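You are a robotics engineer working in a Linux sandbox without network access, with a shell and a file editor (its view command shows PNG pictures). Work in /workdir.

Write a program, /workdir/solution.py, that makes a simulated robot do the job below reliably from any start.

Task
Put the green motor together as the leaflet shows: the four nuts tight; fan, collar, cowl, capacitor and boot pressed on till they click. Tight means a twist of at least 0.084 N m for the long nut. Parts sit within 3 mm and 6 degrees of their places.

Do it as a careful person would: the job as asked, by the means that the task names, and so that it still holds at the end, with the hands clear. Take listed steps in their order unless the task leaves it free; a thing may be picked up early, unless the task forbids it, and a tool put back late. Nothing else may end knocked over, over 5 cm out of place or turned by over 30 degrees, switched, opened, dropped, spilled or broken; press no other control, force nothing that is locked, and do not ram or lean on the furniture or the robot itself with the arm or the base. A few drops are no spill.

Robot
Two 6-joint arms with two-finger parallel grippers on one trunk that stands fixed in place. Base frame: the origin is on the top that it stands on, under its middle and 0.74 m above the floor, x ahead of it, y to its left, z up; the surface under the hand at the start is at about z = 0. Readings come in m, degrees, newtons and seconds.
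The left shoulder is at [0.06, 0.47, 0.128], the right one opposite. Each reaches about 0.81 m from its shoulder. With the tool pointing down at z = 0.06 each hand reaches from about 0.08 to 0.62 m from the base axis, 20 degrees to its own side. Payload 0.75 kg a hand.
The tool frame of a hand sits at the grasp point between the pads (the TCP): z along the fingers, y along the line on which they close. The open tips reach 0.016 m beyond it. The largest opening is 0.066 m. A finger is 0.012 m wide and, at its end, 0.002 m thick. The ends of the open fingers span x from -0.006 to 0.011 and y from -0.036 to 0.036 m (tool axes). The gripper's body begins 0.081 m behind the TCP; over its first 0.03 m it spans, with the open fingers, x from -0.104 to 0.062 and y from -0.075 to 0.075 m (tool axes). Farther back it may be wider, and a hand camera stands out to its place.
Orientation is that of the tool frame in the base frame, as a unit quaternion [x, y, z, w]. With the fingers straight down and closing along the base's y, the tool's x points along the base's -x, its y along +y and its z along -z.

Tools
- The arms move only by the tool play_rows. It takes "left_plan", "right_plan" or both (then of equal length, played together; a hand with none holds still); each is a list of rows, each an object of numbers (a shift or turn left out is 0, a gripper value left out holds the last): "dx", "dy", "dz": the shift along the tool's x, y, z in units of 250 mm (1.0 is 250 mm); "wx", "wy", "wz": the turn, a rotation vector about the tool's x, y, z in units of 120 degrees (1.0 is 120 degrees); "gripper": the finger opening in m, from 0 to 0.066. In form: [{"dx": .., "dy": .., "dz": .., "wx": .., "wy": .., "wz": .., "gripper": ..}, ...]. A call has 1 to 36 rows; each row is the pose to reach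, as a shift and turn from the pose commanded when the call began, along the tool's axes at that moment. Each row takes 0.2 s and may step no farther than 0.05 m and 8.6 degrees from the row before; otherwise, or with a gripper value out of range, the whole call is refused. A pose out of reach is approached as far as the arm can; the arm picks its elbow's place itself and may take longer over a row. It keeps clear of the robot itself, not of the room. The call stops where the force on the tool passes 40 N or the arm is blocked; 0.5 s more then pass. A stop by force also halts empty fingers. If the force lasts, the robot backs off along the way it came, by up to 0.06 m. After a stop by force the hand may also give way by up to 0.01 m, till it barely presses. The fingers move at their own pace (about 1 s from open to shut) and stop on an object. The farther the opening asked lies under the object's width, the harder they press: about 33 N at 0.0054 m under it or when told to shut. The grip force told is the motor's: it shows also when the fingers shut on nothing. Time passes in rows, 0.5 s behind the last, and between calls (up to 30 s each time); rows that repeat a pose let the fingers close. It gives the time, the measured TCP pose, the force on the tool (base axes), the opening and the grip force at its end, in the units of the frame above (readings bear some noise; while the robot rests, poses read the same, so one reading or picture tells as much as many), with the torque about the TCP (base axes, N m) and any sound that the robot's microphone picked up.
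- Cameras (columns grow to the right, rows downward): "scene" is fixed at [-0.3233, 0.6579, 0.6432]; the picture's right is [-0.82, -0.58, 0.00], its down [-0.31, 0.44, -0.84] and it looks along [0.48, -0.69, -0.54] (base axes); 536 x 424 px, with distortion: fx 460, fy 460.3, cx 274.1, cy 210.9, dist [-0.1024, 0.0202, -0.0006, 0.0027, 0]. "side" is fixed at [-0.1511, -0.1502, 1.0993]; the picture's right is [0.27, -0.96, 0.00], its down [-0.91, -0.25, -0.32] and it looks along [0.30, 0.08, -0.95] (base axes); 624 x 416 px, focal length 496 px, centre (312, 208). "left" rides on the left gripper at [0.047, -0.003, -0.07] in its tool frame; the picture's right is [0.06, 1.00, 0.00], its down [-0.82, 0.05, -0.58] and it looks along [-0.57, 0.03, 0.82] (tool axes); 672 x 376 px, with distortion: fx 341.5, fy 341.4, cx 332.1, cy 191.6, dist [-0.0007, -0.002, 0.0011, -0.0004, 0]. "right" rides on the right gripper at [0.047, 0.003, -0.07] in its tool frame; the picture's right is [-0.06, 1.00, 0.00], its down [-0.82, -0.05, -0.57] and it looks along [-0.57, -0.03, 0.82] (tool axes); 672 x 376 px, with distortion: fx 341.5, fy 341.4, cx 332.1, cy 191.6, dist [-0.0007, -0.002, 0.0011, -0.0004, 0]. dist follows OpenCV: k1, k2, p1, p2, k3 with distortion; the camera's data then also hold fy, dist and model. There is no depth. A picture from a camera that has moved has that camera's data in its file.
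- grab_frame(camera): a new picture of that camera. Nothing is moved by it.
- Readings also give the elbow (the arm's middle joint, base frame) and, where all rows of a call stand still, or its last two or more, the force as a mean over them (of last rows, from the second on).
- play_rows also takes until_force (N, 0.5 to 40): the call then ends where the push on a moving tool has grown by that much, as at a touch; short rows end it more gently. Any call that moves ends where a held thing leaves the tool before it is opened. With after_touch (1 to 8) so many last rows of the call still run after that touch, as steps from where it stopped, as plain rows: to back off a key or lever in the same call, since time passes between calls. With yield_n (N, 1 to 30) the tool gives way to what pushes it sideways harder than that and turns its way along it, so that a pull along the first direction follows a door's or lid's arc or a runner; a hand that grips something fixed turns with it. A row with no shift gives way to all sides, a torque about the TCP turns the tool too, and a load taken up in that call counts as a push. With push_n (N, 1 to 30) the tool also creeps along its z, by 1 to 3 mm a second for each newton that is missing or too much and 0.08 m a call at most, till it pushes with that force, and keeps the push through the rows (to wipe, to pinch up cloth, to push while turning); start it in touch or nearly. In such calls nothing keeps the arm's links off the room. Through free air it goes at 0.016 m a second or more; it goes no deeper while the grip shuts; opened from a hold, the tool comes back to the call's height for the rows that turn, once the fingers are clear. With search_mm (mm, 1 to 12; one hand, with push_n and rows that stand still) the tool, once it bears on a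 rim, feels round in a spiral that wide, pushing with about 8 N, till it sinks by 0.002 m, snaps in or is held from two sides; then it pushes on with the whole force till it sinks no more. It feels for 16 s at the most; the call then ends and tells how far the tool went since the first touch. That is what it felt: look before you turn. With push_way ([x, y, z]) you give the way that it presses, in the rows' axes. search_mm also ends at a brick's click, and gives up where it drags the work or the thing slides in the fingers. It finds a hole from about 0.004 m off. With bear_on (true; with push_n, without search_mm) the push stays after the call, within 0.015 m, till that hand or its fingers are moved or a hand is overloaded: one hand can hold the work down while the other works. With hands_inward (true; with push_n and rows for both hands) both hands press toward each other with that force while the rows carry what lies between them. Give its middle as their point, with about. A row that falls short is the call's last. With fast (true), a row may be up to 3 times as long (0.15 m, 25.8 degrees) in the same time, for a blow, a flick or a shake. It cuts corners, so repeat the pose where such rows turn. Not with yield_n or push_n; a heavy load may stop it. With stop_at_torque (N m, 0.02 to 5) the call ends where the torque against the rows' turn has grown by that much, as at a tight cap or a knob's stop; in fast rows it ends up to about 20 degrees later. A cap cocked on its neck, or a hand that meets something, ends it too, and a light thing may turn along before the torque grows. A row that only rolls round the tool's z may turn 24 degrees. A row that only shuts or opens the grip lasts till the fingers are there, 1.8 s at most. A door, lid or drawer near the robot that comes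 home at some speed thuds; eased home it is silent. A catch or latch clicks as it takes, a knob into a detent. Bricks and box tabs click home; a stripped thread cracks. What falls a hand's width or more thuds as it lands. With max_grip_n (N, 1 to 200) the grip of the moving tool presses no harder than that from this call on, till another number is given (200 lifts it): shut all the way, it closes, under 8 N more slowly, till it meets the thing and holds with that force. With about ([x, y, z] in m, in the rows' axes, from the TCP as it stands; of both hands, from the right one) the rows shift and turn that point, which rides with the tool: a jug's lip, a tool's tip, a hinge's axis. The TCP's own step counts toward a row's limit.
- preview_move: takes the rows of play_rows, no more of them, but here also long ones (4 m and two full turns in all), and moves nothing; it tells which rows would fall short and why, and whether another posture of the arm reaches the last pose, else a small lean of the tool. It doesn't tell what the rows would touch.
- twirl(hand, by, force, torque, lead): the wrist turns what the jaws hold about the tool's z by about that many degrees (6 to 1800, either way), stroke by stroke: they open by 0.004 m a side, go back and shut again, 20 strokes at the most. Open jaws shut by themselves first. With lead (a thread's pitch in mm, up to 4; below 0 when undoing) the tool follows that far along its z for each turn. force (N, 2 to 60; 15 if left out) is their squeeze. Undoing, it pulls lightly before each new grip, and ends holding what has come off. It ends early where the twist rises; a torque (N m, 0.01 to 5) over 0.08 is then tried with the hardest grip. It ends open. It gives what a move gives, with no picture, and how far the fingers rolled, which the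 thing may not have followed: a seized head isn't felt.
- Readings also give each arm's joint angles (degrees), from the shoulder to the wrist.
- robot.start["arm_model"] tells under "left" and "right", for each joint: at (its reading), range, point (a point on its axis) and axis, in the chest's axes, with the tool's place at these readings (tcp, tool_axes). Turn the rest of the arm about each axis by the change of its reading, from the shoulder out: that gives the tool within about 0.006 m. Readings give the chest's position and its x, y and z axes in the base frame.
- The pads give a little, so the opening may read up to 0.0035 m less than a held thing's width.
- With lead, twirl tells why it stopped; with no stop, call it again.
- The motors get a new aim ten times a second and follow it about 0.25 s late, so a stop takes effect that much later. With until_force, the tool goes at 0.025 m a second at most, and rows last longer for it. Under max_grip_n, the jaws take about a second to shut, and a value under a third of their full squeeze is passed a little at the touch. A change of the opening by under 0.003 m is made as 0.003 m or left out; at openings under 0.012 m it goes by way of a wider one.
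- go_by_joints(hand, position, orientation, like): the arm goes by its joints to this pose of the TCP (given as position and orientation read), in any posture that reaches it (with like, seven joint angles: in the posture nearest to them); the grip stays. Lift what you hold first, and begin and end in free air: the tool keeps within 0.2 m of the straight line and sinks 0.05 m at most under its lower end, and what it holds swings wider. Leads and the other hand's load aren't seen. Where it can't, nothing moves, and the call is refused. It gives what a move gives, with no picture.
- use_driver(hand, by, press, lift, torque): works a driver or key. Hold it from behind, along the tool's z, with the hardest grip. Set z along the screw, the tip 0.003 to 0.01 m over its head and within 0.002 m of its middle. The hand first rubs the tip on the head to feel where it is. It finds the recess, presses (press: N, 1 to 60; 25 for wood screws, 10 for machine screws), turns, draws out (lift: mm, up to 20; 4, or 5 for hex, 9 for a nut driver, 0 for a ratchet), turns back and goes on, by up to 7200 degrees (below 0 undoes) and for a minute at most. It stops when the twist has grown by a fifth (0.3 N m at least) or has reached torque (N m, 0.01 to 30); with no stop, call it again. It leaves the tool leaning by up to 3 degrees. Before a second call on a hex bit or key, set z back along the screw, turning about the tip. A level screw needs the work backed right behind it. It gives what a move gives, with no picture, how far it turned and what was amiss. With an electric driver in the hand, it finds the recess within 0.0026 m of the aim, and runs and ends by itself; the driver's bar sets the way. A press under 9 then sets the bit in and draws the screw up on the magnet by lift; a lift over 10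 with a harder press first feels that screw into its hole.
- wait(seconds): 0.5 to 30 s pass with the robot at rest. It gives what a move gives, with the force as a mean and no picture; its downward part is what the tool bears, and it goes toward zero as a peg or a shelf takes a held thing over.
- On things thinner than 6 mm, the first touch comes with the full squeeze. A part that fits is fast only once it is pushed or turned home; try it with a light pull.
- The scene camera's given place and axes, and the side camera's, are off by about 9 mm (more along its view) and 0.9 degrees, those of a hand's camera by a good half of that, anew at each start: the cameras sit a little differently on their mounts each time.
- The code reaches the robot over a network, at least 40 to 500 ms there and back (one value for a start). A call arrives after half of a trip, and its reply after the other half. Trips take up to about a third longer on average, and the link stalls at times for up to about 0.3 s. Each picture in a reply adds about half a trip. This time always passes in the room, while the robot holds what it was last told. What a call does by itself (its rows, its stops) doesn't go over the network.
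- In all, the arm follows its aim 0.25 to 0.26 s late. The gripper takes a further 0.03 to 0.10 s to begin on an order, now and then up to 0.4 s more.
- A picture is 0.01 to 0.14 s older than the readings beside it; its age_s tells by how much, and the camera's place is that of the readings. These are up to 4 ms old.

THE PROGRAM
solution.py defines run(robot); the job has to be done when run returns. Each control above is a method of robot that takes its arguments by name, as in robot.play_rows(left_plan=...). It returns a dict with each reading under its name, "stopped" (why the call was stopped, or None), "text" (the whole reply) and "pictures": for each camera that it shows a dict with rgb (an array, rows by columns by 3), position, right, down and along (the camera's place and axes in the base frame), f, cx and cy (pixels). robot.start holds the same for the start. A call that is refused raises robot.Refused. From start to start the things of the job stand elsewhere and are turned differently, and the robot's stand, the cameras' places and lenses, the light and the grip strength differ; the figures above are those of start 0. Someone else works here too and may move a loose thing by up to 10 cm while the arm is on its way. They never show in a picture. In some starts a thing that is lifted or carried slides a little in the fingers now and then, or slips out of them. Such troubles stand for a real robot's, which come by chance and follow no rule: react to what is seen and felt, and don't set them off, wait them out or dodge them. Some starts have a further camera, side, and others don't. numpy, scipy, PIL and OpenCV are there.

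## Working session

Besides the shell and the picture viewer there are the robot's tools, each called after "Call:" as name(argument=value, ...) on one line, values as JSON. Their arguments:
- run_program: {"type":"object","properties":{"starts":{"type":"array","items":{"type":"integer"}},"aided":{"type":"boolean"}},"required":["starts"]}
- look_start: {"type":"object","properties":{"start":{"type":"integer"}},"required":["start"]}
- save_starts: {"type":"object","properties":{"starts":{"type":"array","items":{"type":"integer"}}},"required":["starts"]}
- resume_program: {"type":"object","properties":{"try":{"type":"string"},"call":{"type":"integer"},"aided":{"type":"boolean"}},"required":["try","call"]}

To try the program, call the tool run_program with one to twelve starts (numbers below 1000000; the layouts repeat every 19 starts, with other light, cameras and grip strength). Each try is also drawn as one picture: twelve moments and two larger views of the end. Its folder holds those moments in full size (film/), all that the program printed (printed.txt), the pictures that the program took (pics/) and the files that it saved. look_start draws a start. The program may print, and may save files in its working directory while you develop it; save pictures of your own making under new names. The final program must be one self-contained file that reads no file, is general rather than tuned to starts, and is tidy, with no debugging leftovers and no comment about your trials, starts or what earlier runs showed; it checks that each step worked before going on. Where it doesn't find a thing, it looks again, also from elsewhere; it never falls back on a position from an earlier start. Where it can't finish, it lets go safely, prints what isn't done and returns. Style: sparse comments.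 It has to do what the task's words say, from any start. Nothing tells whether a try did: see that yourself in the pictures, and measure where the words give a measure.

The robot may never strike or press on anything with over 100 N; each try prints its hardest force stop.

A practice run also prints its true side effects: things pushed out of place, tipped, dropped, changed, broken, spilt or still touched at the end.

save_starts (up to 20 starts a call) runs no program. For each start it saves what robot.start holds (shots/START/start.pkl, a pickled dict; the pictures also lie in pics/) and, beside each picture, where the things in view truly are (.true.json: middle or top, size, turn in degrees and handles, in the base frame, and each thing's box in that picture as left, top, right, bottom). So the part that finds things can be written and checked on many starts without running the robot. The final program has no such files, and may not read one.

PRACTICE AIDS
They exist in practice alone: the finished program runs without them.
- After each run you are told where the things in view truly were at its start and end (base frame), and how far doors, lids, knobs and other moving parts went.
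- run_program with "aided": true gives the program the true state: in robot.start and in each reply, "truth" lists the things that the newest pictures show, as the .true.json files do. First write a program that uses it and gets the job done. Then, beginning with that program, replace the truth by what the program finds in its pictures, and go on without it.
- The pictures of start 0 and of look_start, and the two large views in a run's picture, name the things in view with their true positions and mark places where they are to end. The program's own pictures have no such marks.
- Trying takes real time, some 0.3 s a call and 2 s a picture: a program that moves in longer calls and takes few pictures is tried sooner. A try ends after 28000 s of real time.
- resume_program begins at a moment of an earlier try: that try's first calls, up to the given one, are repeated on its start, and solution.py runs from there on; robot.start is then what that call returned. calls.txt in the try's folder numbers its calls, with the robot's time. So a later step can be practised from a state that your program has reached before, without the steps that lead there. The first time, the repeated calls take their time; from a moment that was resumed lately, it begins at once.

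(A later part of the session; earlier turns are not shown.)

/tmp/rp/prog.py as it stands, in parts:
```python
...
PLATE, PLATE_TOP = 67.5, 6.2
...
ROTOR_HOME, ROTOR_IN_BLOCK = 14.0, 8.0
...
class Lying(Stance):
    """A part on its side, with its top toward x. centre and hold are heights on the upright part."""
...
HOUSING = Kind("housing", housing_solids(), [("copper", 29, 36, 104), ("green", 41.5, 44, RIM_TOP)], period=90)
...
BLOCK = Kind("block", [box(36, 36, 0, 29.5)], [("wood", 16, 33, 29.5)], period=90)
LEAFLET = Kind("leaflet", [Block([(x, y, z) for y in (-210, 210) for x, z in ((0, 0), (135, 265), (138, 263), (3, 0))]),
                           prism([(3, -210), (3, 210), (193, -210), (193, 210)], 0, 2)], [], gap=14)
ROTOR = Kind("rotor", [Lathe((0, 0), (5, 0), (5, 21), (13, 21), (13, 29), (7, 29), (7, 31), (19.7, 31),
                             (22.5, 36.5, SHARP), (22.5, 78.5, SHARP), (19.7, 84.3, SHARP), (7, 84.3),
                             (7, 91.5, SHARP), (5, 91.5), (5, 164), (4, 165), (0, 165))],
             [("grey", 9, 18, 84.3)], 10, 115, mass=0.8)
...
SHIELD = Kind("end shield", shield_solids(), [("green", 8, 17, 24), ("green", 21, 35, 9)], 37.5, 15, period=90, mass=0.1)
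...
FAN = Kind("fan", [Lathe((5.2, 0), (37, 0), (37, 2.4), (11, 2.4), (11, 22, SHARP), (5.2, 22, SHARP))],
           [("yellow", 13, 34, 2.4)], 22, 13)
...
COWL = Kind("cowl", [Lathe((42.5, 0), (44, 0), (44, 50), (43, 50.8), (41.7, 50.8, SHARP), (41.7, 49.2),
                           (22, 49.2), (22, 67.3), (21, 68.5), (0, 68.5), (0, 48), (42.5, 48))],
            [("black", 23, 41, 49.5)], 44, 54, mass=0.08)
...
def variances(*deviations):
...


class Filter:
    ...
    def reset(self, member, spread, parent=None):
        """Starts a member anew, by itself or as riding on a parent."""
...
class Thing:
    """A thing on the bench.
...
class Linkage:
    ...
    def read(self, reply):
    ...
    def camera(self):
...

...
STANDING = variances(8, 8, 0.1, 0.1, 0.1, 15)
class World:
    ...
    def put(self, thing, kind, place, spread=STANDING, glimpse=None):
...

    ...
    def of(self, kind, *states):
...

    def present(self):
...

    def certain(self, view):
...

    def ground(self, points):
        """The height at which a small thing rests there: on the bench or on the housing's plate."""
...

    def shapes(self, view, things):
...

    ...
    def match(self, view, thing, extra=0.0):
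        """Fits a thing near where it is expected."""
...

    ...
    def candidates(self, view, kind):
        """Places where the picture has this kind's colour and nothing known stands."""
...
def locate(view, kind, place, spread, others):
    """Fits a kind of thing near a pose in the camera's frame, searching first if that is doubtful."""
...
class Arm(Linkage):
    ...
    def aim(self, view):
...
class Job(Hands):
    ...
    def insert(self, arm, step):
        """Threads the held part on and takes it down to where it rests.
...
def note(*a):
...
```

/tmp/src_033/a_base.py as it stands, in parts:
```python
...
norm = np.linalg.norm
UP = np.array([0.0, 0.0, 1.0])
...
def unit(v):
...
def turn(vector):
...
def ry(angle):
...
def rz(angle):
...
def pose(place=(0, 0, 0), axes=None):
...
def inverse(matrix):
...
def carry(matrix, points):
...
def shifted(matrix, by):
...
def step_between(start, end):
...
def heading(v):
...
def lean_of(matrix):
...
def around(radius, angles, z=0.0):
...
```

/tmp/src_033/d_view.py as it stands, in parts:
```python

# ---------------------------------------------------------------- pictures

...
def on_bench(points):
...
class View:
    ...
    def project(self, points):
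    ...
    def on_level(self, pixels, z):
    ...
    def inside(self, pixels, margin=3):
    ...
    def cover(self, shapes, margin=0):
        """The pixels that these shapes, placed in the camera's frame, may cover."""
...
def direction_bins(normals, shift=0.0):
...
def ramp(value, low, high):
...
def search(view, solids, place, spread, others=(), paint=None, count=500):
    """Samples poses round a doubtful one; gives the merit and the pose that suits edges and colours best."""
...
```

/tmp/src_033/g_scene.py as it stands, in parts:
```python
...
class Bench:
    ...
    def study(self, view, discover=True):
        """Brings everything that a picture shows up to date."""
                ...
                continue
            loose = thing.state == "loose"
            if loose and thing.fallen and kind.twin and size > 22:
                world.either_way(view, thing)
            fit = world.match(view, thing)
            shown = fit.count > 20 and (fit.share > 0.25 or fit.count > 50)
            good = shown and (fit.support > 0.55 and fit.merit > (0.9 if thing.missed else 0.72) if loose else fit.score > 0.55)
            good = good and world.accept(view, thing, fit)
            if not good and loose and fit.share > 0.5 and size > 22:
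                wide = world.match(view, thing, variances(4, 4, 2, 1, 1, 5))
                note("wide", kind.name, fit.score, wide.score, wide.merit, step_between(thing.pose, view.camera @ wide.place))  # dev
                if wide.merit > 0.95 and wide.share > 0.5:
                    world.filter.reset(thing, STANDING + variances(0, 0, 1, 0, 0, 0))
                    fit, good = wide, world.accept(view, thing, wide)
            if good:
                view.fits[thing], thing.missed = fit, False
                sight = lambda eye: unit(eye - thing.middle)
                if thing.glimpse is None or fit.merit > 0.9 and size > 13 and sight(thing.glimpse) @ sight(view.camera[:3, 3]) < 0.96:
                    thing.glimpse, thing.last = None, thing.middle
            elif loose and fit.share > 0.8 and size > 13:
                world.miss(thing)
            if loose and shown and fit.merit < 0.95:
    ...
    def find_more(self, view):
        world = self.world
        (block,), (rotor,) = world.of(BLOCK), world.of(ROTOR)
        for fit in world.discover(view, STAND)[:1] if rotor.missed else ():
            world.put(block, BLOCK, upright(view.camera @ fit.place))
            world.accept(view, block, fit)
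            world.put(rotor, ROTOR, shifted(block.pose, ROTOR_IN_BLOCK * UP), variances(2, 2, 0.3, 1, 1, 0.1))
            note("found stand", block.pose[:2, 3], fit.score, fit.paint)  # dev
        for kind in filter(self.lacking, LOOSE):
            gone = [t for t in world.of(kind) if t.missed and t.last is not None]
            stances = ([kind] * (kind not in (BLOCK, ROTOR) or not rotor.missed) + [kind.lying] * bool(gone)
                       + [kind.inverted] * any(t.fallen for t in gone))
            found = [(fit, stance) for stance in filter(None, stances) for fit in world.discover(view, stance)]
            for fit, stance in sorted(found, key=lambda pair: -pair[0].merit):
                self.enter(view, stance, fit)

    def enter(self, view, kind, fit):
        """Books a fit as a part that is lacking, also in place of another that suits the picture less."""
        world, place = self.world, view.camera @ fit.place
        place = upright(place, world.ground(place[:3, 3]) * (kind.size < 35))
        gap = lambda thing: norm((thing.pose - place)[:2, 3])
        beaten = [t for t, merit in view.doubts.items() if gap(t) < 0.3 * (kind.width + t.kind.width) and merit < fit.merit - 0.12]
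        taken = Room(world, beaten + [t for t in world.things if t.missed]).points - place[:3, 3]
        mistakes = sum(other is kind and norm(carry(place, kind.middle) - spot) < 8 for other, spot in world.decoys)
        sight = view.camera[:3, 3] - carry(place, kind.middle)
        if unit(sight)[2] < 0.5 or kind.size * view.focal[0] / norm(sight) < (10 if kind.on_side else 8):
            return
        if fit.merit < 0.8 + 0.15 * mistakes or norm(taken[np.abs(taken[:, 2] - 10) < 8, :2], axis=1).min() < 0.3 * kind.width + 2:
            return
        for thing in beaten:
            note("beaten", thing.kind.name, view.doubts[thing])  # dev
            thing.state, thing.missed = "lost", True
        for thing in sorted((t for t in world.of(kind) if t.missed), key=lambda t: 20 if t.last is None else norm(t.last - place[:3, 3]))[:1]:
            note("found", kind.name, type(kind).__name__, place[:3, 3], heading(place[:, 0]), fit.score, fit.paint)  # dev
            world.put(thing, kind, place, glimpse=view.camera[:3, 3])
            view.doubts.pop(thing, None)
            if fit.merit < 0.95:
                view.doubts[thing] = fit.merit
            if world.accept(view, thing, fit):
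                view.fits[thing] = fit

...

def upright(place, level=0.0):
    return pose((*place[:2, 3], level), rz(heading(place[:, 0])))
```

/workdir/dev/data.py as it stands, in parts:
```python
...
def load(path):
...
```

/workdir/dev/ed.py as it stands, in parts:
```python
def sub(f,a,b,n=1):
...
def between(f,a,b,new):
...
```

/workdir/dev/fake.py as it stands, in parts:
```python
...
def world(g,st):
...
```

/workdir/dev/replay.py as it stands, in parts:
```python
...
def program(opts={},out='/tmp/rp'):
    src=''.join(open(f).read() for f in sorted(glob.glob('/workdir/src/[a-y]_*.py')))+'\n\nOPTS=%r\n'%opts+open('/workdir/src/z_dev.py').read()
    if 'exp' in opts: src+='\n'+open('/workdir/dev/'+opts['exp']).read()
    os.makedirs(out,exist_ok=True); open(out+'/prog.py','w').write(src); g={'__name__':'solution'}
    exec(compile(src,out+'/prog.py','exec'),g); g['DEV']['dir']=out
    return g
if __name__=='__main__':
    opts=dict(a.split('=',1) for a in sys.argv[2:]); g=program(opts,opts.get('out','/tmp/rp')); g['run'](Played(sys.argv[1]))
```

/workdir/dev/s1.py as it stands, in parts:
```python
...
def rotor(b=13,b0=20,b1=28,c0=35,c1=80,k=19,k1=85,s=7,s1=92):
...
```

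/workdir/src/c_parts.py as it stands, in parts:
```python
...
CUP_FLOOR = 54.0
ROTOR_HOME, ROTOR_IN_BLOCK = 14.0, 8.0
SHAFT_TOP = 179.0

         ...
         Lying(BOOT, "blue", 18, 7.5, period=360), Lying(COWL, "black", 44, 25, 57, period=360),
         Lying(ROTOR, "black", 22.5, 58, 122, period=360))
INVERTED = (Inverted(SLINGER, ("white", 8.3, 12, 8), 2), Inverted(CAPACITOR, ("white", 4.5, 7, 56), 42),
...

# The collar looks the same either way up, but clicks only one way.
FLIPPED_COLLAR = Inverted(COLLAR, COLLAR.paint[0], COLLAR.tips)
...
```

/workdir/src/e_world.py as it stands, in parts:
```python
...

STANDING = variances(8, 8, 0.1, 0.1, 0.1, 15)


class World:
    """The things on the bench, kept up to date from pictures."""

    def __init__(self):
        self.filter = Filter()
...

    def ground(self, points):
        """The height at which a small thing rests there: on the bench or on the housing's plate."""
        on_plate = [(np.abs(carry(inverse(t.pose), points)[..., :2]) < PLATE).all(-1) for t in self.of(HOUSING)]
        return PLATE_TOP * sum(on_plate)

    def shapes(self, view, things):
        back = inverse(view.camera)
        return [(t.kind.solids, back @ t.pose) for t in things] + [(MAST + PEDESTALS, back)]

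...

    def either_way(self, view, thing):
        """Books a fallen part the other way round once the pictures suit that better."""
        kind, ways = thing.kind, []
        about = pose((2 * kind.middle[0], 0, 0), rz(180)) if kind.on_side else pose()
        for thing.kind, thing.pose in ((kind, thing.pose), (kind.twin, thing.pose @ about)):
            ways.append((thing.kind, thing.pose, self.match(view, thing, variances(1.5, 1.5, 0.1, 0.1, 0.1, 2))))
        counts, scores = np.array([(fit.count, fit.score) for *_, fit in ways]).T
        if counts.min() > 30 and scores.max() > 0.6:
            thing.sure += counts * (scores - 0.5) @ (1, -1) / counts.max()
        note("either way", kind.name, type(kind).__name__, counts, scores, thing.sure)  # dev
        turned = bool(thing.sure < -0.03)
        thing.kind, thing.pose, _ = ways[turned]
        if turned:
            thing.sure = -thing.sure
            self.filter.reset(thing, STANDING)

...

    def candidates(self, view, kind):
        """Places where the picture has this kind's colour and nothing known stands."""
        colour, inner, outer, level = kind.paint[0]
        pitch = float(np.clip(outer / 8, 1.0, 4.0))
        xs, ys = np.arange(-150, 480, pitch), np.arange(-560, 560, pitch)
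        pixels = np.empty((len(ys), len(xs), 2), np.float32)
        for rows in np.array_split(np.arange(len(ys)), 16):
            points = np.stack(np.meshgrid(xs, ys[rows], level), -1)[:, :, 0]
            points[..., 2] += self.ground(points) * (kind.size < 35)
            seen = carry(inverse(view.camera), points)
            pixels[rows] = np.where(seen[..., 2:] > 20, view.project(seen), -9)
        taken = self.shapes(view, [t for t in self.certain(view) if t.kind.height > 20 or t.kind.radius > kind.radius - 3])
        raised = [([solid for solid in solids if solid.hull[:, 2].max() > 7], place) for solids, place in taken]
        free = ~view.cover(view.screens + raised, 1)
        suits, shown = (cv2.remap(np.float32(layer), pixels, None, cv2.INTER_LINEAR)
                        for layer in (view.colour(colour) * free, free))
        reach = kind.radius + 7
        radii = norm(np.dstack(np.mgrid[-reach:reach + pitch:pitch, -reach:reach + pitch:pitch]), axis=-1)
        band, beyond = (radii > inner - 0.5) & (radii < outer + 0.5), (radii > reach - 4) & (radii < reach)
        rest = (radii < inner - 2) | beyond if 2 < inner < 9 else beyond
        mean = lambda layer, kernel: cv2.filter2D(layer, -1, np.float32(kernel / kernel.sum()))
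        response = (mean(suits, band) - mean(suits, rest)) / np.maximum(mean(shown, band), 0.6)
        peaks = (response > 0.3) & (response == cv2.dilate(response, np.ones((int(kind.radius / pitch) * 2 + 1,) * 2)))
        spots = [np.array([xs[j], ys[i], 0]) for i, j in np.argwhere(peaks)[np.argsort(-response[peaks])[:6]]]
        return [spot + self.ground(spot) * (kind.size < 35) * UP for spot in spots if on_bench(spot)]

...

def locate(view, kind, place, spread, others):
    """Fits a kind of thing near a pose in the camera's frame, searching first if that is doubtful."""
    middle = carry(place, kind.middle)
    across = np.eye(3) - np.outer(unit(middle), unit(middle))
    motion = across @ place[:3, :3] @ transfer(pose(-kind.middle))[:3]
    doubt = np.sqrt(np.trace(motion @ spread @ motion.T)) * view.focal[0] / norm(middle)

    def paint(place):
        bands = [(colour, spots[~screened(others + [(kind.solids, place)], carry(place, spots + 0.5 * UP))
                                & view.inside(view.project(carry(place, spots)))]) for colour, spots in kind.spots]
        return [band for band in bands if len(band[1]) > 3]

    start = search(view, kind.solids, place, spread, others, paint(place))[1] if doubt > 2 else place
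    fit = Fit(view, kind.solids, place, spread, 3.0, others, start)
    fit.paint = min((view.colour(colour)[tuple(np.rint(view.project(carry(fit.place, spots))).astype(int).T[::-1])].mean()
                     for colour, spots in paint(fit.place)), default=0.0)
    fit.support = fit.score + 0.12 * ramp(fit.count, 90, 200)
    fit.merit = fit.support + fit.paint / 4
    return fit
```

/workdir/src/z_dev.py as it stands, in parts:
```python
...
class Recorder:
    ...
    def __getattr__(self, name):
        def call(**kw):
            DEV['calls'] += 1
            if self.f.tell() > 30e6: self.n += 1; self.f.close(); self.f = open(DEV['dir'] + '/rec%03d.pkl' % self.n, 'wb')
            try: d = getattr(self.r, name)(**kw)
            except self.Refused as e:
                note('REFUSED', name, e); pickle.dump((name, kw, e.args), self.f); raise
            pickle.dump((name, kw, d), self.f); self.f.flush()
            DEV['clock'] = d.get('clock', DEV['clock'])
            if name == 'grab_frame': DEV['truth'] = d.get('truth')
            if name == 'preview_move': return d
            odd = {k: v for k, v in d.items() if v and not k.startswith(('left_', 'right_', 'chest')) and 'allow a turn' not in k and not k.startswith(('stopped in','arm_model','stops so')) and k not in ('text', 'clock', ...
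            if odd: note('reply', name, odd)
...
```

```bash
cd /workdir; export OMP_NUM_THREADS=1 OPENBLAS_NUM_THREADS=1; cp -r src /tmp/src_036; python - <<'EOF'
import sys; sys.path.insert(0,'dev')
from ed import *
sub('c_parts','Lying(ROTOR, "black", 22.5, 58, 122, period=360))','Lying(ROTOR, "grey", 22.5, CORE, 122, period=360))')
sub('c_parts','ROTOR_HOME, ROTOR_IN_BLOCK = 14.0, 8.0\n','ROTOR_HOME, ROTOR_IN_BLOCK, CORE = 14.0, 8.0, 58.0\n')
sub('c_parts','''# The collar looks the same''','''# The radius and the height of the tops on which a fallen part may stay.
DECKS = {HOUSING: (50, 103), SHIELD: (50, 11), FAN: (37, 10), COWL: (44, 49.5), BLOCK: (40, 29.5)}

# The collar looks the same''')
sub('e_world','''STANDING = variances(8, 8, 0.1, 0.1, 0.1, 15)
''','''STANDING = variances(8, 8, 0.1, 0.1, 0.1, 15)


def leaning(kind):
    """How doubtful the pose of a thing is that does not rest flat on the bench."""
    return variances(3, 3, 4, 0.1 if kind.on_side else 10, 10, 8)
''')
between('e_world','    def ground(self, points):','    def shapes(self','''    def ground(self, points, perched=False):
        """The height at which a small thing rests there: on the bench, the housing's plate or, if perched, a wide top."""
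        level = PLATE_TOP * sum((np.abs(carry(inverse(t.pose), points)[..., :2]) < PLATE).all(-1) for t in self.of(HOUSING))
        for thing in self.present() * perched:
            radius, top = DECKS.get(thing.kind, (0, 0))
            level = np.maximum(level, (norm((points - thing.pose[:3, 3])[..., :2], axis=-1) < radius) * (thing.pose[2, 3] + top))
        return level

    def gap(self, points, thing=None):
        """How near these points come to anything else that is known."""
        known = [carry(t.pose, t.kind.cloud) for t in self.present() if t is not thing and not t.missed]
        return cKDTree(np.vstack(known)).query(points)[0].min()

''')
sub('e_world','''    def either_way(self, view, thing):''','''    def askew(self, view, thing, level_fit):
        """Fits a fallen thing as leaning on something near it; gives the level fit unless that suits clearly better."""
        kind, place, fits = thing.kind, thing.pose, []
        pivot = pose(kind.middle)
        for lean in [(0, 0, 0), *around(24, range(90, 450, 180 if kind.on_side else 60))]:
            if self.gap(carry(place, kind.cloud), thing) < 8:
                thing.pose = shifted(place @ pivot @ pose(axes=turn(lean)) @ inverse(pivot), norm(lean) * kind.radius / 80 * UP)
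                fits.append(self.match(view, thing, leaning(kind)))
        thing.pose = place
        for fit in sorted(fits, key=lambda fit: -fit.merit):
            body = carry(view.camera @ fit.place, kind.cloud)
            fit.askew = body[:, 2].min() > -4 and self.gap(body, thing) < 6 and fit.support > 0.7 and fit.paint > 0.5
            if fit.askew and (fit.merit > level_fit.merit + 0.08 or place[2, 3] > 2 * PLATE_TOP):
                return fit
        return level_fit

    def either_way(self, view, thing):''')
sub('e_world','''    def candidates(self, view, kind):
        """Places where the picture has this kind's colour and nothing known stands."""''','''    def candidates(self, view, kind, perched):
        """Places where the picture has this kind's colour and nothing known stands or, if perched, on top of that."""''')
sub('e_world','''        pixels = np.empty((len(ys), len(xs), 2), np.float32)
''','''        pixels, floor = np.empty((len(ys), len(xs), 2), np.float32), np.empty((len(ys), len(xs)))
''')
sub('e_world','''            points[..., 2] += self.ground(points) * (kind.size < 35)
            seen = carry(inverse(view.camera), points)
''','''            floor[rows] = self.ground(points, perched) * (kind.size < 35)
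            seen = carry(inverse(view.camera), points + floor[rows, :, None] * UP)
''')
sub('e_world','''        free = ~view.cover(view.screens + raised, 1)''','''        free = ~view.cover(view.screens + raised * (not perched), 1)''')
sub('e_world','''        peaks = (response > 0.3) & (response ==''','''        response *= (floor > PLATE_TOP) == perched
        peaks = (response > 0.3) & (response ==''')
between('e_world','        spots = [np.array([xs[j], ys[i], 0])','def locate(','''        spots = [np.array([xs[j], ys[i], floor[i, j]]) for i, j in np.argwhere(peaks)[np.argsort(-response[peaks])[:6]]]
        return list(filter(on_bench, spots))

    def examine(self, view, kind, spot, fallen):
        """The best fit of a thing of this kind that rests near a spot."""
        extra = variances([2 + min(kind.radius, 80) / 10] * 2, 0.1, 0.1, 0.1, 6)
        yaws = np.arange(0, kind.period or 1, 15)
        fit = max((self.match(view, Thing(kind, pose(spot, rz(yaw))), extra) for yaw in yaws), key=lambda fit: fit.score)
        if fallen and fit.paint > 0.4 and fit.share > 0.5:
            return self.askew(view, Thing(kind, upright(view.camera @ fit.place, spot[2])), fit)
        return fit

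    def discover(self, view, kind, fallen=False):
        """Fits of things of this kind that are not known to stand there."""
        spots = [spot for perched in {False, fallen} for spot in self.candidates(view, kind, perched)]
        fits = [(self.examine(view, kind, spot, fallen), spot[2] > PLATE_TOP) for spot in spots]
        return [fit for fit, high in fits if fit.support > 0.6 and fit.paint > 0.5 and fit.share > 0.55 and fit.askew >= high]

    def scan(self, view):
        """Fits of a fallen rotor with their stances. It has no colour of its own, so the edges of its flanks are sought."""
        heights, radii = np.array([(h, r * w) for r, hs in ((5, (98, 113, 128, 143, 158)), (22.5, (40, 52, 64, 75)))
                                   for h in hs for w in (-1, 1)]).T[..., None]
        gaps = np.where(view.cover(view.screens + self.shapes(view, [t for t in self.certain(view) if t.kind is LEAFLET]), 3), 9, view.gaps)
        back, random = inverse(view.camera), np.random.default_rng(0)

        def placed(states):
            """The core's middle and the axis, from its pixel, its bearing and its lean."""
            lean = np.radians(states[:, 3].clip(0, 90))
            axis = around(np.sin(lean), states[:, 2], np.cos(lean))
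            level = np.maximum(CORE * np.cos(lean) + 5 * np.sin(lean), 21 * np.cos(lean) + 22.5 * np.sin(lean))
            return view.on_level(states[:, :2], level[:, None]), axis

        def rate(states, width):
            core, axis = placed(states)
            flank = unit(np.cross(axis, core - view.camera[:3, 3]))
            pixels = view.project(carry(back, core[:, None] + (heights - CORE) * axis[:, None] + radii * flank[:, None]))
            bins = direction_bins(pixels[:, 1] - pixels[:, 0])[:, None]
            x, y = np.rint(pixels).astype(int).clip(0, view.size - 1).T
            merit = (np.exp(-0.5 * (gaps[bins, y.T, x.T] / width) ** 2) * view.inside(pixels)).mean(1)
            return merit * on_bench(core) * ramp(norm(pixels[:, 8] - pixels[:, 0], axis=1), 10, 30)

        states = random.uniform((0, 0, 0, -25), (*view.size, 360, 140), (300000, 4))
        for width, keep in ((4, 3000), (3, 1500), (2, 600), (1.3, 300)):
            merits = np.concatenate([rate(batch, width) for batch in np.array_split(states, 30)])
            best = states[np.argsort(-merits)[:keep]]
            states = np.vstack([best, np.repeat(best, 15, 0) + width * random.normal(size=(15 * keep, 4))])
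        found, (cores, axes) = [], placed(best)
        while len(cores) and len(found) < 8:
            kind = ROTOR if axes[0, 2] > 0.7 else ROTOR.lying
            own = pose(cores[0], rz(heading(axes[0])) @ ry(np.degrees(np.arccos(axes[0, 2])))) @ pose(-CORE * UP)
            found.append((self.match(view, Thing(kind, own @ inverse(kind.turned)), leaning(kind) / 4), kind))
            found[-1][0].askew = True
            others = norm(cores + 50 * axes - cores[0] - 50 * axes[0], axis=1) + norm(cores - cores[0], axis=1) > 25
            cores, axes = cores[others], axes[others]
        return [(fit, kind) for fit, kind in found if fit.support > 0.7 and fit.share > 0.6]


''')
sub('e_world','''    fit.merit = fit.support + fit.paint / 4
''','''    fit.merit, fit.askew = fit.support + fit.paint / 4, False
''')
sub('g_scene','''            if not good and loose and fit.share > 0.5 and size > 22:
                wide = world.match(view, thing, variances(4, 4, 2, 1, 1, 5))
                note("wide", kind.name, fit.score, wide.score, wide.merit, step_between(thing.pose, view.camera @ wide.place))  # dev
                if wide.merit > 0.95 and wide.share > 0.5:
                    world.filter.reset(thing, STANDING + variances(0, 0, 1, 0, 0, 0))
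''','''            if not good and loose and fit.share > 0.5 and size > (13 if thing.fallen else 22):
                wide = world.match(view, thing, variances(4, 4, 2, 1, 1, 5))
                wide = world.askew(view, thing, wide) if thing.fallen else wide
                note("wide", kind.name, fit.score, wide.score, wide.merit, wide.askew, step_between(thing.pose, view.camera @ wide.place))  # dev
                if wide.merit > 0.95 and wide.share > 0.5:
                    thing.pose = view.camera @ wide.place if wide.askew else thing.pose
                    world.filter.reset(thing, leaning(kind) if wide.askew else STANDING + variances(0, 0, 1, 0, 0, 0))
''')
between('g_scene','            stances = ([kind] *','            for fit, stance in sorted(found','''            fallen = any(t.fallen for t in gone)
            stances = [kind] * (kind is not BLOCK or not rotor.missed) + [kind.lying] * bool(gone) + [kind.inverted] * fallen
            if kind is ROTOR:
                found = world.scan(view) if gone else []
            else:
                found = [(fit, stance) for stance in filter(None, stances) for fit in world.discover(view, stance, fallen)]
''')
sub('g_scene','''        place = upright(place, world.ground(place[:3, 3]) * (kind.size < 35))
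''','''        place = place if fit.askew else upright(place, world.ground(place[:3, 3]) * (kind.size < 35))
''')
sub('g_scene','''        if fit.merit < 0.8 + 0.15 * mistakes or norm(taken[np.abs(taken[:, 2] - 10) < 8, :2], axis=1).min() < 0.3 * kind.width + 2:
            return
''','''        beside = norm(taken[np.abs(taken[:, 2] - 10) < 8, :2], axis=1).min(initial=99) - 0.3 * kind.width
        if fit.merit < 0.8 + 0.15 * mistakes or (world.gap(carry(place, kind.height * UP)) < 6 if fit.askew else beside < 2):
            return
''')
sub('g_scene','''place[:3, 3], heading(place[:, 0]), fit.score, fit.paint)  # dev
            world.put(thing, kind, place, glimpse=view.camera[:3, 3])''','''place[:3, 3], heading(place[:, 0]), lean_of(place), fit.score, fit.paint)  # dev
            world.put(thing, kind, place, leaning(kind) if fit.askew else STANDING, view.camera[:3, 3])''')
sub('g_scene','''

def upright(place, level=0.0):
    return pose((*place[:2, 3], level), rz(heading(place[:, 0])))
''','')
sub('e_world','''def leaning(kind):''','''def upright(place, level=0.0):
    return pose((*place[:2, 3], level), rz(heading(place[:, 0])))


def leaning(kind):''')
EOF
sed -n '45,62p' src/d_view.py; grep -n "^def unit" -A3 src/a_base.py; grep -n "^def heading" -A3 src/a_base.py;  grep -n "^def lean_of" -A3 src/a_base.py; grep -n "^def variances" -A4 src/*.py; tail -c 200 src/g_scene.py
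cat > dev/pas.py <<'EOF'
"""pas.py RUN STATE LAST [regex]: studies the recorded pictures after a saved state with the present code."""
import sys,glob,pickle,re,time
sys.path.insert(0,'/workdir/dev')
from replay import program
def records(run):
    n=0
    for f in sorted(glob.glob('/workdir/runs/%s/rec*.pkl'%run)):
        fh=open(f,'rb')
        if f.endswith('000.pkl'): pickle.load(fh)
        while True:
            try: r=pickle.load(fh)
            except EOFError: break
            n+=1; yield (n,*r)
def passive(run,state,last,prepare=None,each=None):
    g=program({},'/tmp/pas_'+run); D=g['DEV']; D['robot']=None; D['t0']=time.time()
    b=g['Loader'](open('/workdir/runs/%s/state_%s.pkl'%(run,state),'rb')).load(); first=int(state.split('_')[-1])
    if prepare: prepare(g,b)
    for n,name,kw,d in records(run):
        if n<=first or not isinstance(d,dict) or name=='preview_move': continue
        if n>last: break
        D['calls']=n
        if name=='grab_frame':
            arm=b.left if kw['camera']=='left' else b.right; D['truth']=d.get('truth')
            v=g['View'](d['pictures'][arm.side]); v.arm,v.q=arm,arm.q; arm.aim(v); t=time.time()
            b.study(v); g['note']('cpu',time.time()-t)
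            if each: each(g,b,v)
        else:
            for arm in b.arms:
                if arm.side+'_plan' in kw or kw.get('hand')==arm.side: arm.read(d)
    return g,b
if __name__=='__main__':
    run,state,last=sys.argv[1],sys.argv[2],int(sys.argv[3])
    def each(g,b,v):
        for t in b.world.things:
            if t.fallen and t.state=='loose': g['note']('now',t.kind.name,type(t.kind).__name__,'MISSED' if t.missed else 'glimpse' if t.glimpse is not None else 'SURE',t.middle,g['lean_of'](t.pose),v.fits[t].merit if t in v.fits else '')
    passive(run,state,last,each=each)
    for l in open('/tmp/pas_%s/log.txt'%run):
        if re.search(sys.argv[4] if len(sys.argv)>4 else 'found|wide|dismiss|now|cpu',l): print(re.sub(r'\s+',' ',re.sub(r' \d+s\]','',l))[:130])
EOF
(timeout 400 python dev/pas.py 036_start104 bearing_109 123 > /tmp/o1 2>&1 & timeout 400 python dev/pas.py 036_start109 rotor_52 63 > /tmp/o2 2>&1; wait); cat /tmp/o1; echo; cat /tmp/o2
```

```text
    def pixels(self, points):
        """Where points of the base frame show."""
        return self.project(carry(inverse(self.camera), points))

    def rays(self, pixels):
        bent = (np.asarray(pixels, float) - self.centre) / self.focal
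        flat = bent
        for _ in range(6):
            flat = flat + bent - self.bend(flat)
        return unit(np.concatenate([flat, np.ones_like(flat[..., :1])], -1)) @ self.camera[:3, :3].T

    def on_level(self, pixels, z):
        rays, eye = self.rays(pixels), self.camera[:3, 3]
        return eye + rays * (z - eye[2]) / np.minimum(rays[..., 2:], -1e-3)

    def inside(self, pixels, margin=3):
        return ((pixels > margin) & (pixels < self.size - 1 - margin)).all(-1)

29:def unit(v):
30-    v = np.asarray(v, float)
31-    return v / np.maximum(norm(v, axis=-1, keepdims=True), 1e-12)
32-
100:def heading(v):
101-    return np.degrees(np.arctan2(v[1], v[0]))
102-
103-
108:def lean_of(matrix):
109-    return np.degrees(np.arccos(np.clip(matrix[2, 2], -1, 1)))
110-
111-
src/e_world.py:5:def variances(*deviations):
src/e_world.py-6-    return np.diag(np.square(np.hstack(deviations).astype(float)))
src/e_world.py-7-
src/e_world.py-8-
src/e_world.py-9-class Filter:
("seek", [k.name for k in wanted], arm.side, tool[:3, 3], _)  # dev
            self.travel(arm, tool, OPEN)
            unseen *= 1 - 0.85 * self.coverage(self.look(arm), spots)
        return False
Traceback (most recent call last):
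  File "/workdir/dev/pas.py", line 36, in <module>
    passive(run,state,last,each=each)
    ~~~~~~~^^^^^^^^^^^^^^^^^^^^^^^^^^
  File "/workdir/dev/pas.py", line 16, in passive
    b=g['Loader'](open('/workdir/runs/%s/state_%s.pkl'%(run,state),'rb')).load(); first=int(state.split('_')[-1])
AttributeError: Can't get attribute 'Refused' on <module '__main__' from '/workdir/dev/pas.py'>

Traceback (most recent call last):
  File "/workdir/dev/pas.py", line 36, in <module>
    passive(run,state,last,each=each)
    ~~~~~~~^^^^^^^^^^^^^^^^^^^^^^^^^^
  File "/workdir/dev/pas.py", line 16, in passive
    b=g['Loader'](open('/workdir/runs/%s/state_%s.pkl'%(run,state),'rb')).load(); first=int(state.split('_')[-1])
AttributeError: Can't get attribute 'Refused' on <module '__main__' from '/workdir/dev/pas.py'>
```

```bash
cd /workdir; ls; wc -l src/*; diff -r /tmp/src_036 src | head -400
```

```text
__pycache__
data
dev
pics
runs
shots
solution.py
src
start0
v
   183 src/a_base.py
   178 src/b_shapes.py
   183 src/c_parts.py
   263 src/d_view.py
   385 src/e_world.py
   361 src/f_arm.py
   340 src/g_scene.py
   312 src/h_hand.py
   424 src/i_job.py
    85 src/z_dev.py
  2714 total
diff -r /tmp/src_036/c_parts.py src/c_parts.py
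16c16
< ROTOR_HOME, ROTOR_IN_BLOCK = 14.0, 8.0
---
> ROTOR_HOME, ROTOR_IN_BLOCK, CORE = 14.0, 8.0, 58.0
174c174
<          Lying(ROTOR, "black", 22.5, 58, 122, period=360))
---
>          Lying(ROTOR, "grey", 22.5, CORE, 122, period=360))
176a177,179
> 
> # The radius and the height of the tops on which a fallen part may stay.
> DECKS = {HOUSING: (50, 103), SHIELD: (50, 11), FAN: (37, 10), COWL: (44, 49.5), BLOCK: (40, 29.5)}
diff -r /tmp/src_036/e_world.py src/e_world.py
145a146,154
> def upright(place, level=0.0):
>     return pose((*place[:2, 3], level), rz(heading(place[:, 0])))
> 
> 
> def leaning(kind):
>     """How doubtful the pose of a thing is that does not rest flat on the bench."""
>     return variances(3, 3, 4, 0.1 if kind.on_side else 10, 10, 8)
> 
> 
182,185c191,202
<     def ground(self, points):
<         """The height at which a small thing rests there: on the bench or on the housing's plate."""
<         on_plate = [(np.abs(carry(inverse(t.pose), points)[..., :2]) < PLATE).all(-1) for t in self.of(HOUSING)]
<         return PLATE_TOP * sum(on_plate)
---
>     def ground(self, points, perched=False):
>         """The height at which a small thing rests there: on the bench, the housing's plate or, if perched, a wide top."""
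>         level = PLATE_TOP * sum((np.abs(carry(inverse(t.pose), points)[..., :2]) < PLATE).all(-1) for t in self.of(HOUSING))
>         for thing in self.present() * perched:
>             radius, top = DECKS.get(thing.kind, (0, 0))
>             level = np.maximum(level, (norm((points - thing.pose[:3, 3])[..., :2], axis=-1) < radius) * (thing.pose[2, 3] + top))
>         return level
> 
>     def gap(self, points, thing=None):
>         """How near these points come to anything else that is known."""
>         known = [carry(t.pose, t.kind.cloud) for t in self.present() if t is not thing and not t.missed]
>         return cKDTree(np.vstack(known)).query(points)[0].min()
224a242,257
>     def askew(self, view, thing, level_fit):
>         """Fits a fallen thing as leaning on something near it; gives the level fit unless that suits clearly better."""
>         kind, place, fits = thing.kind, thing.pose, []
>         pivot = pose(kind.middle)
>         for lean in [(0, 0, 0), *around(24, range(90, 450, 180 if kind.on_side else 60))]:
>             if self.gap(carry(place, kind.cloud), thing) < 8:
>                 thing.pose = shifted(place @ pivot @ pose(axes=turn(lean)) @ inverse(pivot), norm(lean) * kind.radius / 80 * UP)
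>                 fits.append(self.match(view, thing, leaning(kind)))
>         thing.pose = place
>         for fit in sorted(fits, key=lambda fit: -fit.merit):
>             body = carry(view.camera @ fit.place, kind.cloud)
>             fit.askew = body[:, 2].min() > -4 and self.gap(body, thing) < 6 and fit.support > 0.7 and fit.paint > 0.5
>             if fit.askew and (fit.merit > level_fit.merit + 0.08 or place[2, 3] > 2 * PLATE_TOP):
>                 return fit
>         return level_fit
> 
253,254c286,287
<     def candidates(self, view, kind):
<         """Places where the picture has this kind's colour and nothing known stands."""
---
>     def candidates(self, view, kind, perched):
>         """Places where the picture has this kind's colour and nothing known stands or, if perched, on top of that."""
258c291
<         pixels = np.empty((len(ys), len(xs), 2), np.float32)
---
>         pixels, floor = np.empty((len(ys), len(xs), 2), np.float32), np.empty((len(ys), len(xs)))
261,262c294,295
<             points[..., 2] += self.ground(points) * (kind.size < 35)
<             seen = carry(inverse(view.camera), points)
---
>             floor[rows] = self.ground(points, perched) * (kind.size < 35)
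>             seen = carry(inverse(view.camera), points + floor[rows, :, None] * UP)
266c299
<         free = ~view.cover(view.screens + raised, 1)
---
>         free = ~view.cover(view.screens + raised * (not perched), 1)
274a308
>         response *= (floor > PLATE_TOP) == perched
276,277c310,311
<         spots = [np.array([xs[j], ys[i], 0]) for i, j in np.argwhere(peaks)[np.argsort(-response[peaks])[:6]]]
<         return [spot + self.ground(spot) * (kind.size < 35) * UP for spot in spots if on_bench(spot)]
---
>         spots = [np.array([xs[j], ys[i], floor[i, j]]) for i, j in np.argwhere(peaks)[np.argsort(-response[peaks])[:6]]]
>         return list(filter(on_bench, spots))
279,280c313,314
<     def examine(self, view, kind, spot):
<         """The best fit of a thing of this kind that rests on the bench near a spot."""
---
>     def examine(self, view, kind, spot, fallen):
>         """The best fit of a thing of this kind that rests near a spot."""
283,284c317,320
<         fits = [self.match(view, Thing(kind, pose(spot, rz(yaw))), extra) for yaw in yaws]
<         return max(fits, key=lambda fit: fit.score)
---
>         fit = max((self.match(view, Thing(kind, pose(spot, rz(yaw))), extra) for yaw in yaws), key=lambda fit: fit.score)
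>         if fallen and fit.paint > 0.4 and fit.share > 0.5:
>             return self.askew(view, Thing(kind, upright(view.camera @ fit.place, spot[2])), fit)
>         return fit
286c322
<     def discover(self, view, kind):
---
>     def discover(self, view, kind, fallen=False):
288,293c324,364
<         found = []
<         for spot in self.candidates(view, kind):
<             fit = self.examine(view, kind, spot)
<             if fit.support > 0.6 and fit.paint > 0.5 and fit.share > 0.55:
<                 found.append(fit)
<         return found
---
>         spots = [spot for perched in {False, fallen} for spot in self.candidates(view, kind, perched)]
>         fits = [(self.examine(view, kind, spot, fallen), spot[2] > PLATE_TOP) for spot in spots]
>         return [fit for fit, high in fits if fit.support > 0.6 and fit.paint > 0.5 and fit.share > 0.55 and fit.askew >= high]
> 
>     def scan(self, view):
>         """Fits of a fallen rotor with their stances. It has no colour of its own, so the edges of its flanks are sought."""
>         heights, radii = np.array([(h, r * w) for r, hs in ((5, (98, 113, 128, 143, 158)), (22.5, (40, 52, 64, 75)))
>                                    for h in hs for w in (-1, 1)]).T[..., None]
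>         gaps = np.where(view.cover(view.screens + self.shapes(view, [t for t in self.certain(view) if t.kind is LEAFLET]), 3), 9, view.gaps)
>         back, random = inverse(view.camera), np.random.default_rng(0)
> 
>         def placed(states):
>             """The core's middle and the axis, from its pixel, its bearing and its lean."""
>             lean = np.radians(states[:, 3].clip(0, 90))
>             axis = around(np.sin(lean), states[:, 2], np.cos(lean))
>             level = np.maximum(CORE * np.cos(lean) + 5 * np.sin(lean), 21 * np.cos(lean) + 22.5 * np.sin(lean))
>             return view.on_level(states[:, :2], level[:, None]), axis
> 
>         def rate(states, width):
>             core, axis = placed(states)
>             flank = unit(np.cross(axis, core - view.camera[:3, 3]))
>             pixels = view.project(carry(back, core[:, None] + (heights - CORE) * axis[:, None] + radii * flank[:, None]))
>             bins = direction_bins(pixels[:, 1] - pixels[:, 0])[:, None]
>             x, y = np.rint(pixels).astype(int).clip(0, view.size - 1).T
>             merit = (np.exp(-0.5 * (gaps[bins, y.T, x.T] / width) ** 2) * view.inside(pixels)).mean(1)
>             return merit * on_bench(core) * ramp(norm(pixels[:, 8] - pixels[:, 0], axis=1), 10, 30)
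> 
>         states = random.uniform((0, 0, 0, -25), (*view.size, 360, 140), (300000, 4))
>         for width, keep in ((4, 3000), (3, 1500), (2, 600), (1.3, 300)):
>             merits = np.concatenate([rate(batch, width) for batch in np.array_split(states, 30)])
>             best = states[np.argsort(-merits)[:keep]]
>             states = np.vstack([best, np.repeat(best, 15, 0) + width * random.normal(size=(15 * keep, 4))])
>         found, (cores, axes) = [], placed(best)
>         while len(cores) and len(found) < 8:
>             kind = ROTOR if axes[0, 2] > 0.7 else ROTOR.lying
>             own = pose(cores[0], rz(heading(axes[0])) @ ry(np.degrees(np.arccos(axes[0, 2])))) @ pose(-CORE * UP)
>             found.append((self.match(view, Thing(kind, own @ inverse(kind.turned)), leaning(kind) / 4), kind))
>             found[-1][0].askew = True
>             others = norm(cores + 50 * axes - cores[0] - 50 * axes[0], axis=1) + norm(cores - cores[0], axis=1) > 25
>             cores, axes = cores[others], axes[others]
>         return [(fit, kind) for fit, kind in found if fit.support > 0.7 and fit.share > 0.6]
313c384
<     fit.merit = fit.support + fit.paint / 4
---
>     fit.merit, fit.askew = fit.support + fit.paint / 4, False
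diff -r /tmp/src_036/g_scene.py src/g_scene.py
99c99
<             if not good and loose and fit.share > 0.5 and size > 22:
---
>             if not good and loose and fit.share > 0.5 and size > (13 if thing.fallen else 22):
101c101,102
<                 note("wide", kind.name, fit.score, wide.score, wide.merit, step_between(thing.pose, view.camera @ wide.place))  # dev
---
>                 wide = world.askew(view, thing, wide) if thing.fallen else wide
>                 note("wide", kind.name, fit.score, wide.score, wide.merit, wide.askew, step_between(thing.pose, view.camera @ wide.place))  # dev
103c104,105
<                     world.filter.reset(thing, STANDING + variances(0, 0, 1, 0, 0, 0))
---
>                     thing.pose = view.camera @ wide.place if wide.askew else thing.pose
>                     world.filter.reset(thing, leaning(kind) if wide.askew else STANDING + variances(0, 0, 1, 0, 0, 0))
138,140c140,145
<             stances = ([kind] * (kind not in (BLOCK, ROTOR) or not rotor.missed) + [kind.lying] * bool(gone)
<                        + [kind.inverted] * any(t.fallen for t in gone))
<             found = [(fit, stance) for stance in filter(None, stances) for fit in world.discover(view, stance)]
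---
>             fallen = any(t.fallen for t in gone)
>             stances = [kind] * (kind is not BLOCK or not rotor.missed) + [kind.lying] * bool(gone) + [kind.inverted] * fallen
>             if kind is ROTOR:
>                 found = world.scan(view) if gone else []
>             else:
>                 found = [(fit, stance) for stance in filter(None, stances) for fit in world.discover(view, stance, fallen)]
147c152
<         place = upright(place, world.ground(place[:3, 3]) * (kind.size < 35))
---
>         place = place if fit.askew else upright(place, world.ground(place[:3, 3]) * (kind.size < 35))
155c160,161
<         if fit.merit < 0.8 + 0.15 * mistakes or norm(taken[np.abs(taken[:, 2] - 10) < 8, :2], axis=1).min() < 0.3 * kind.width + 2:
---
>         beside = norm(taken[np.abs(taken[:, 2] - 10) < 8, :2], axis=1).min(initial=99) - 0.3 * kind.width
>         if fit.merit < 0.8 + 0.15 * mistakes or (world.gap(carry(place, kind.height * UP)) < 6 if fit.askew else beside < 2):
161,162c167,168
<             note("found", kind.name, type(kind).__name__, place[:3, 3], heading(place[:, 0]), fit.score, fit.paint)  # dev
<             world.put(thing, kind, place, glimpse=view.camera[:3, 3])
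---
>             note("found", kind.name, type(kind).__name__, place[:3, 3], heading(place[:, 0]), lean_of(place), fit.score, fit.paint)  # dev
>             world.put(thing, kind, place, leaning(kind) if fit.askew else STANDING, view.camera[:3, 3])
335,338d340
< 
< 
< def upright(place, level=0.0):
<     return pose((*place[:2, 3], level), rz(heading(place[:, 0])))
```

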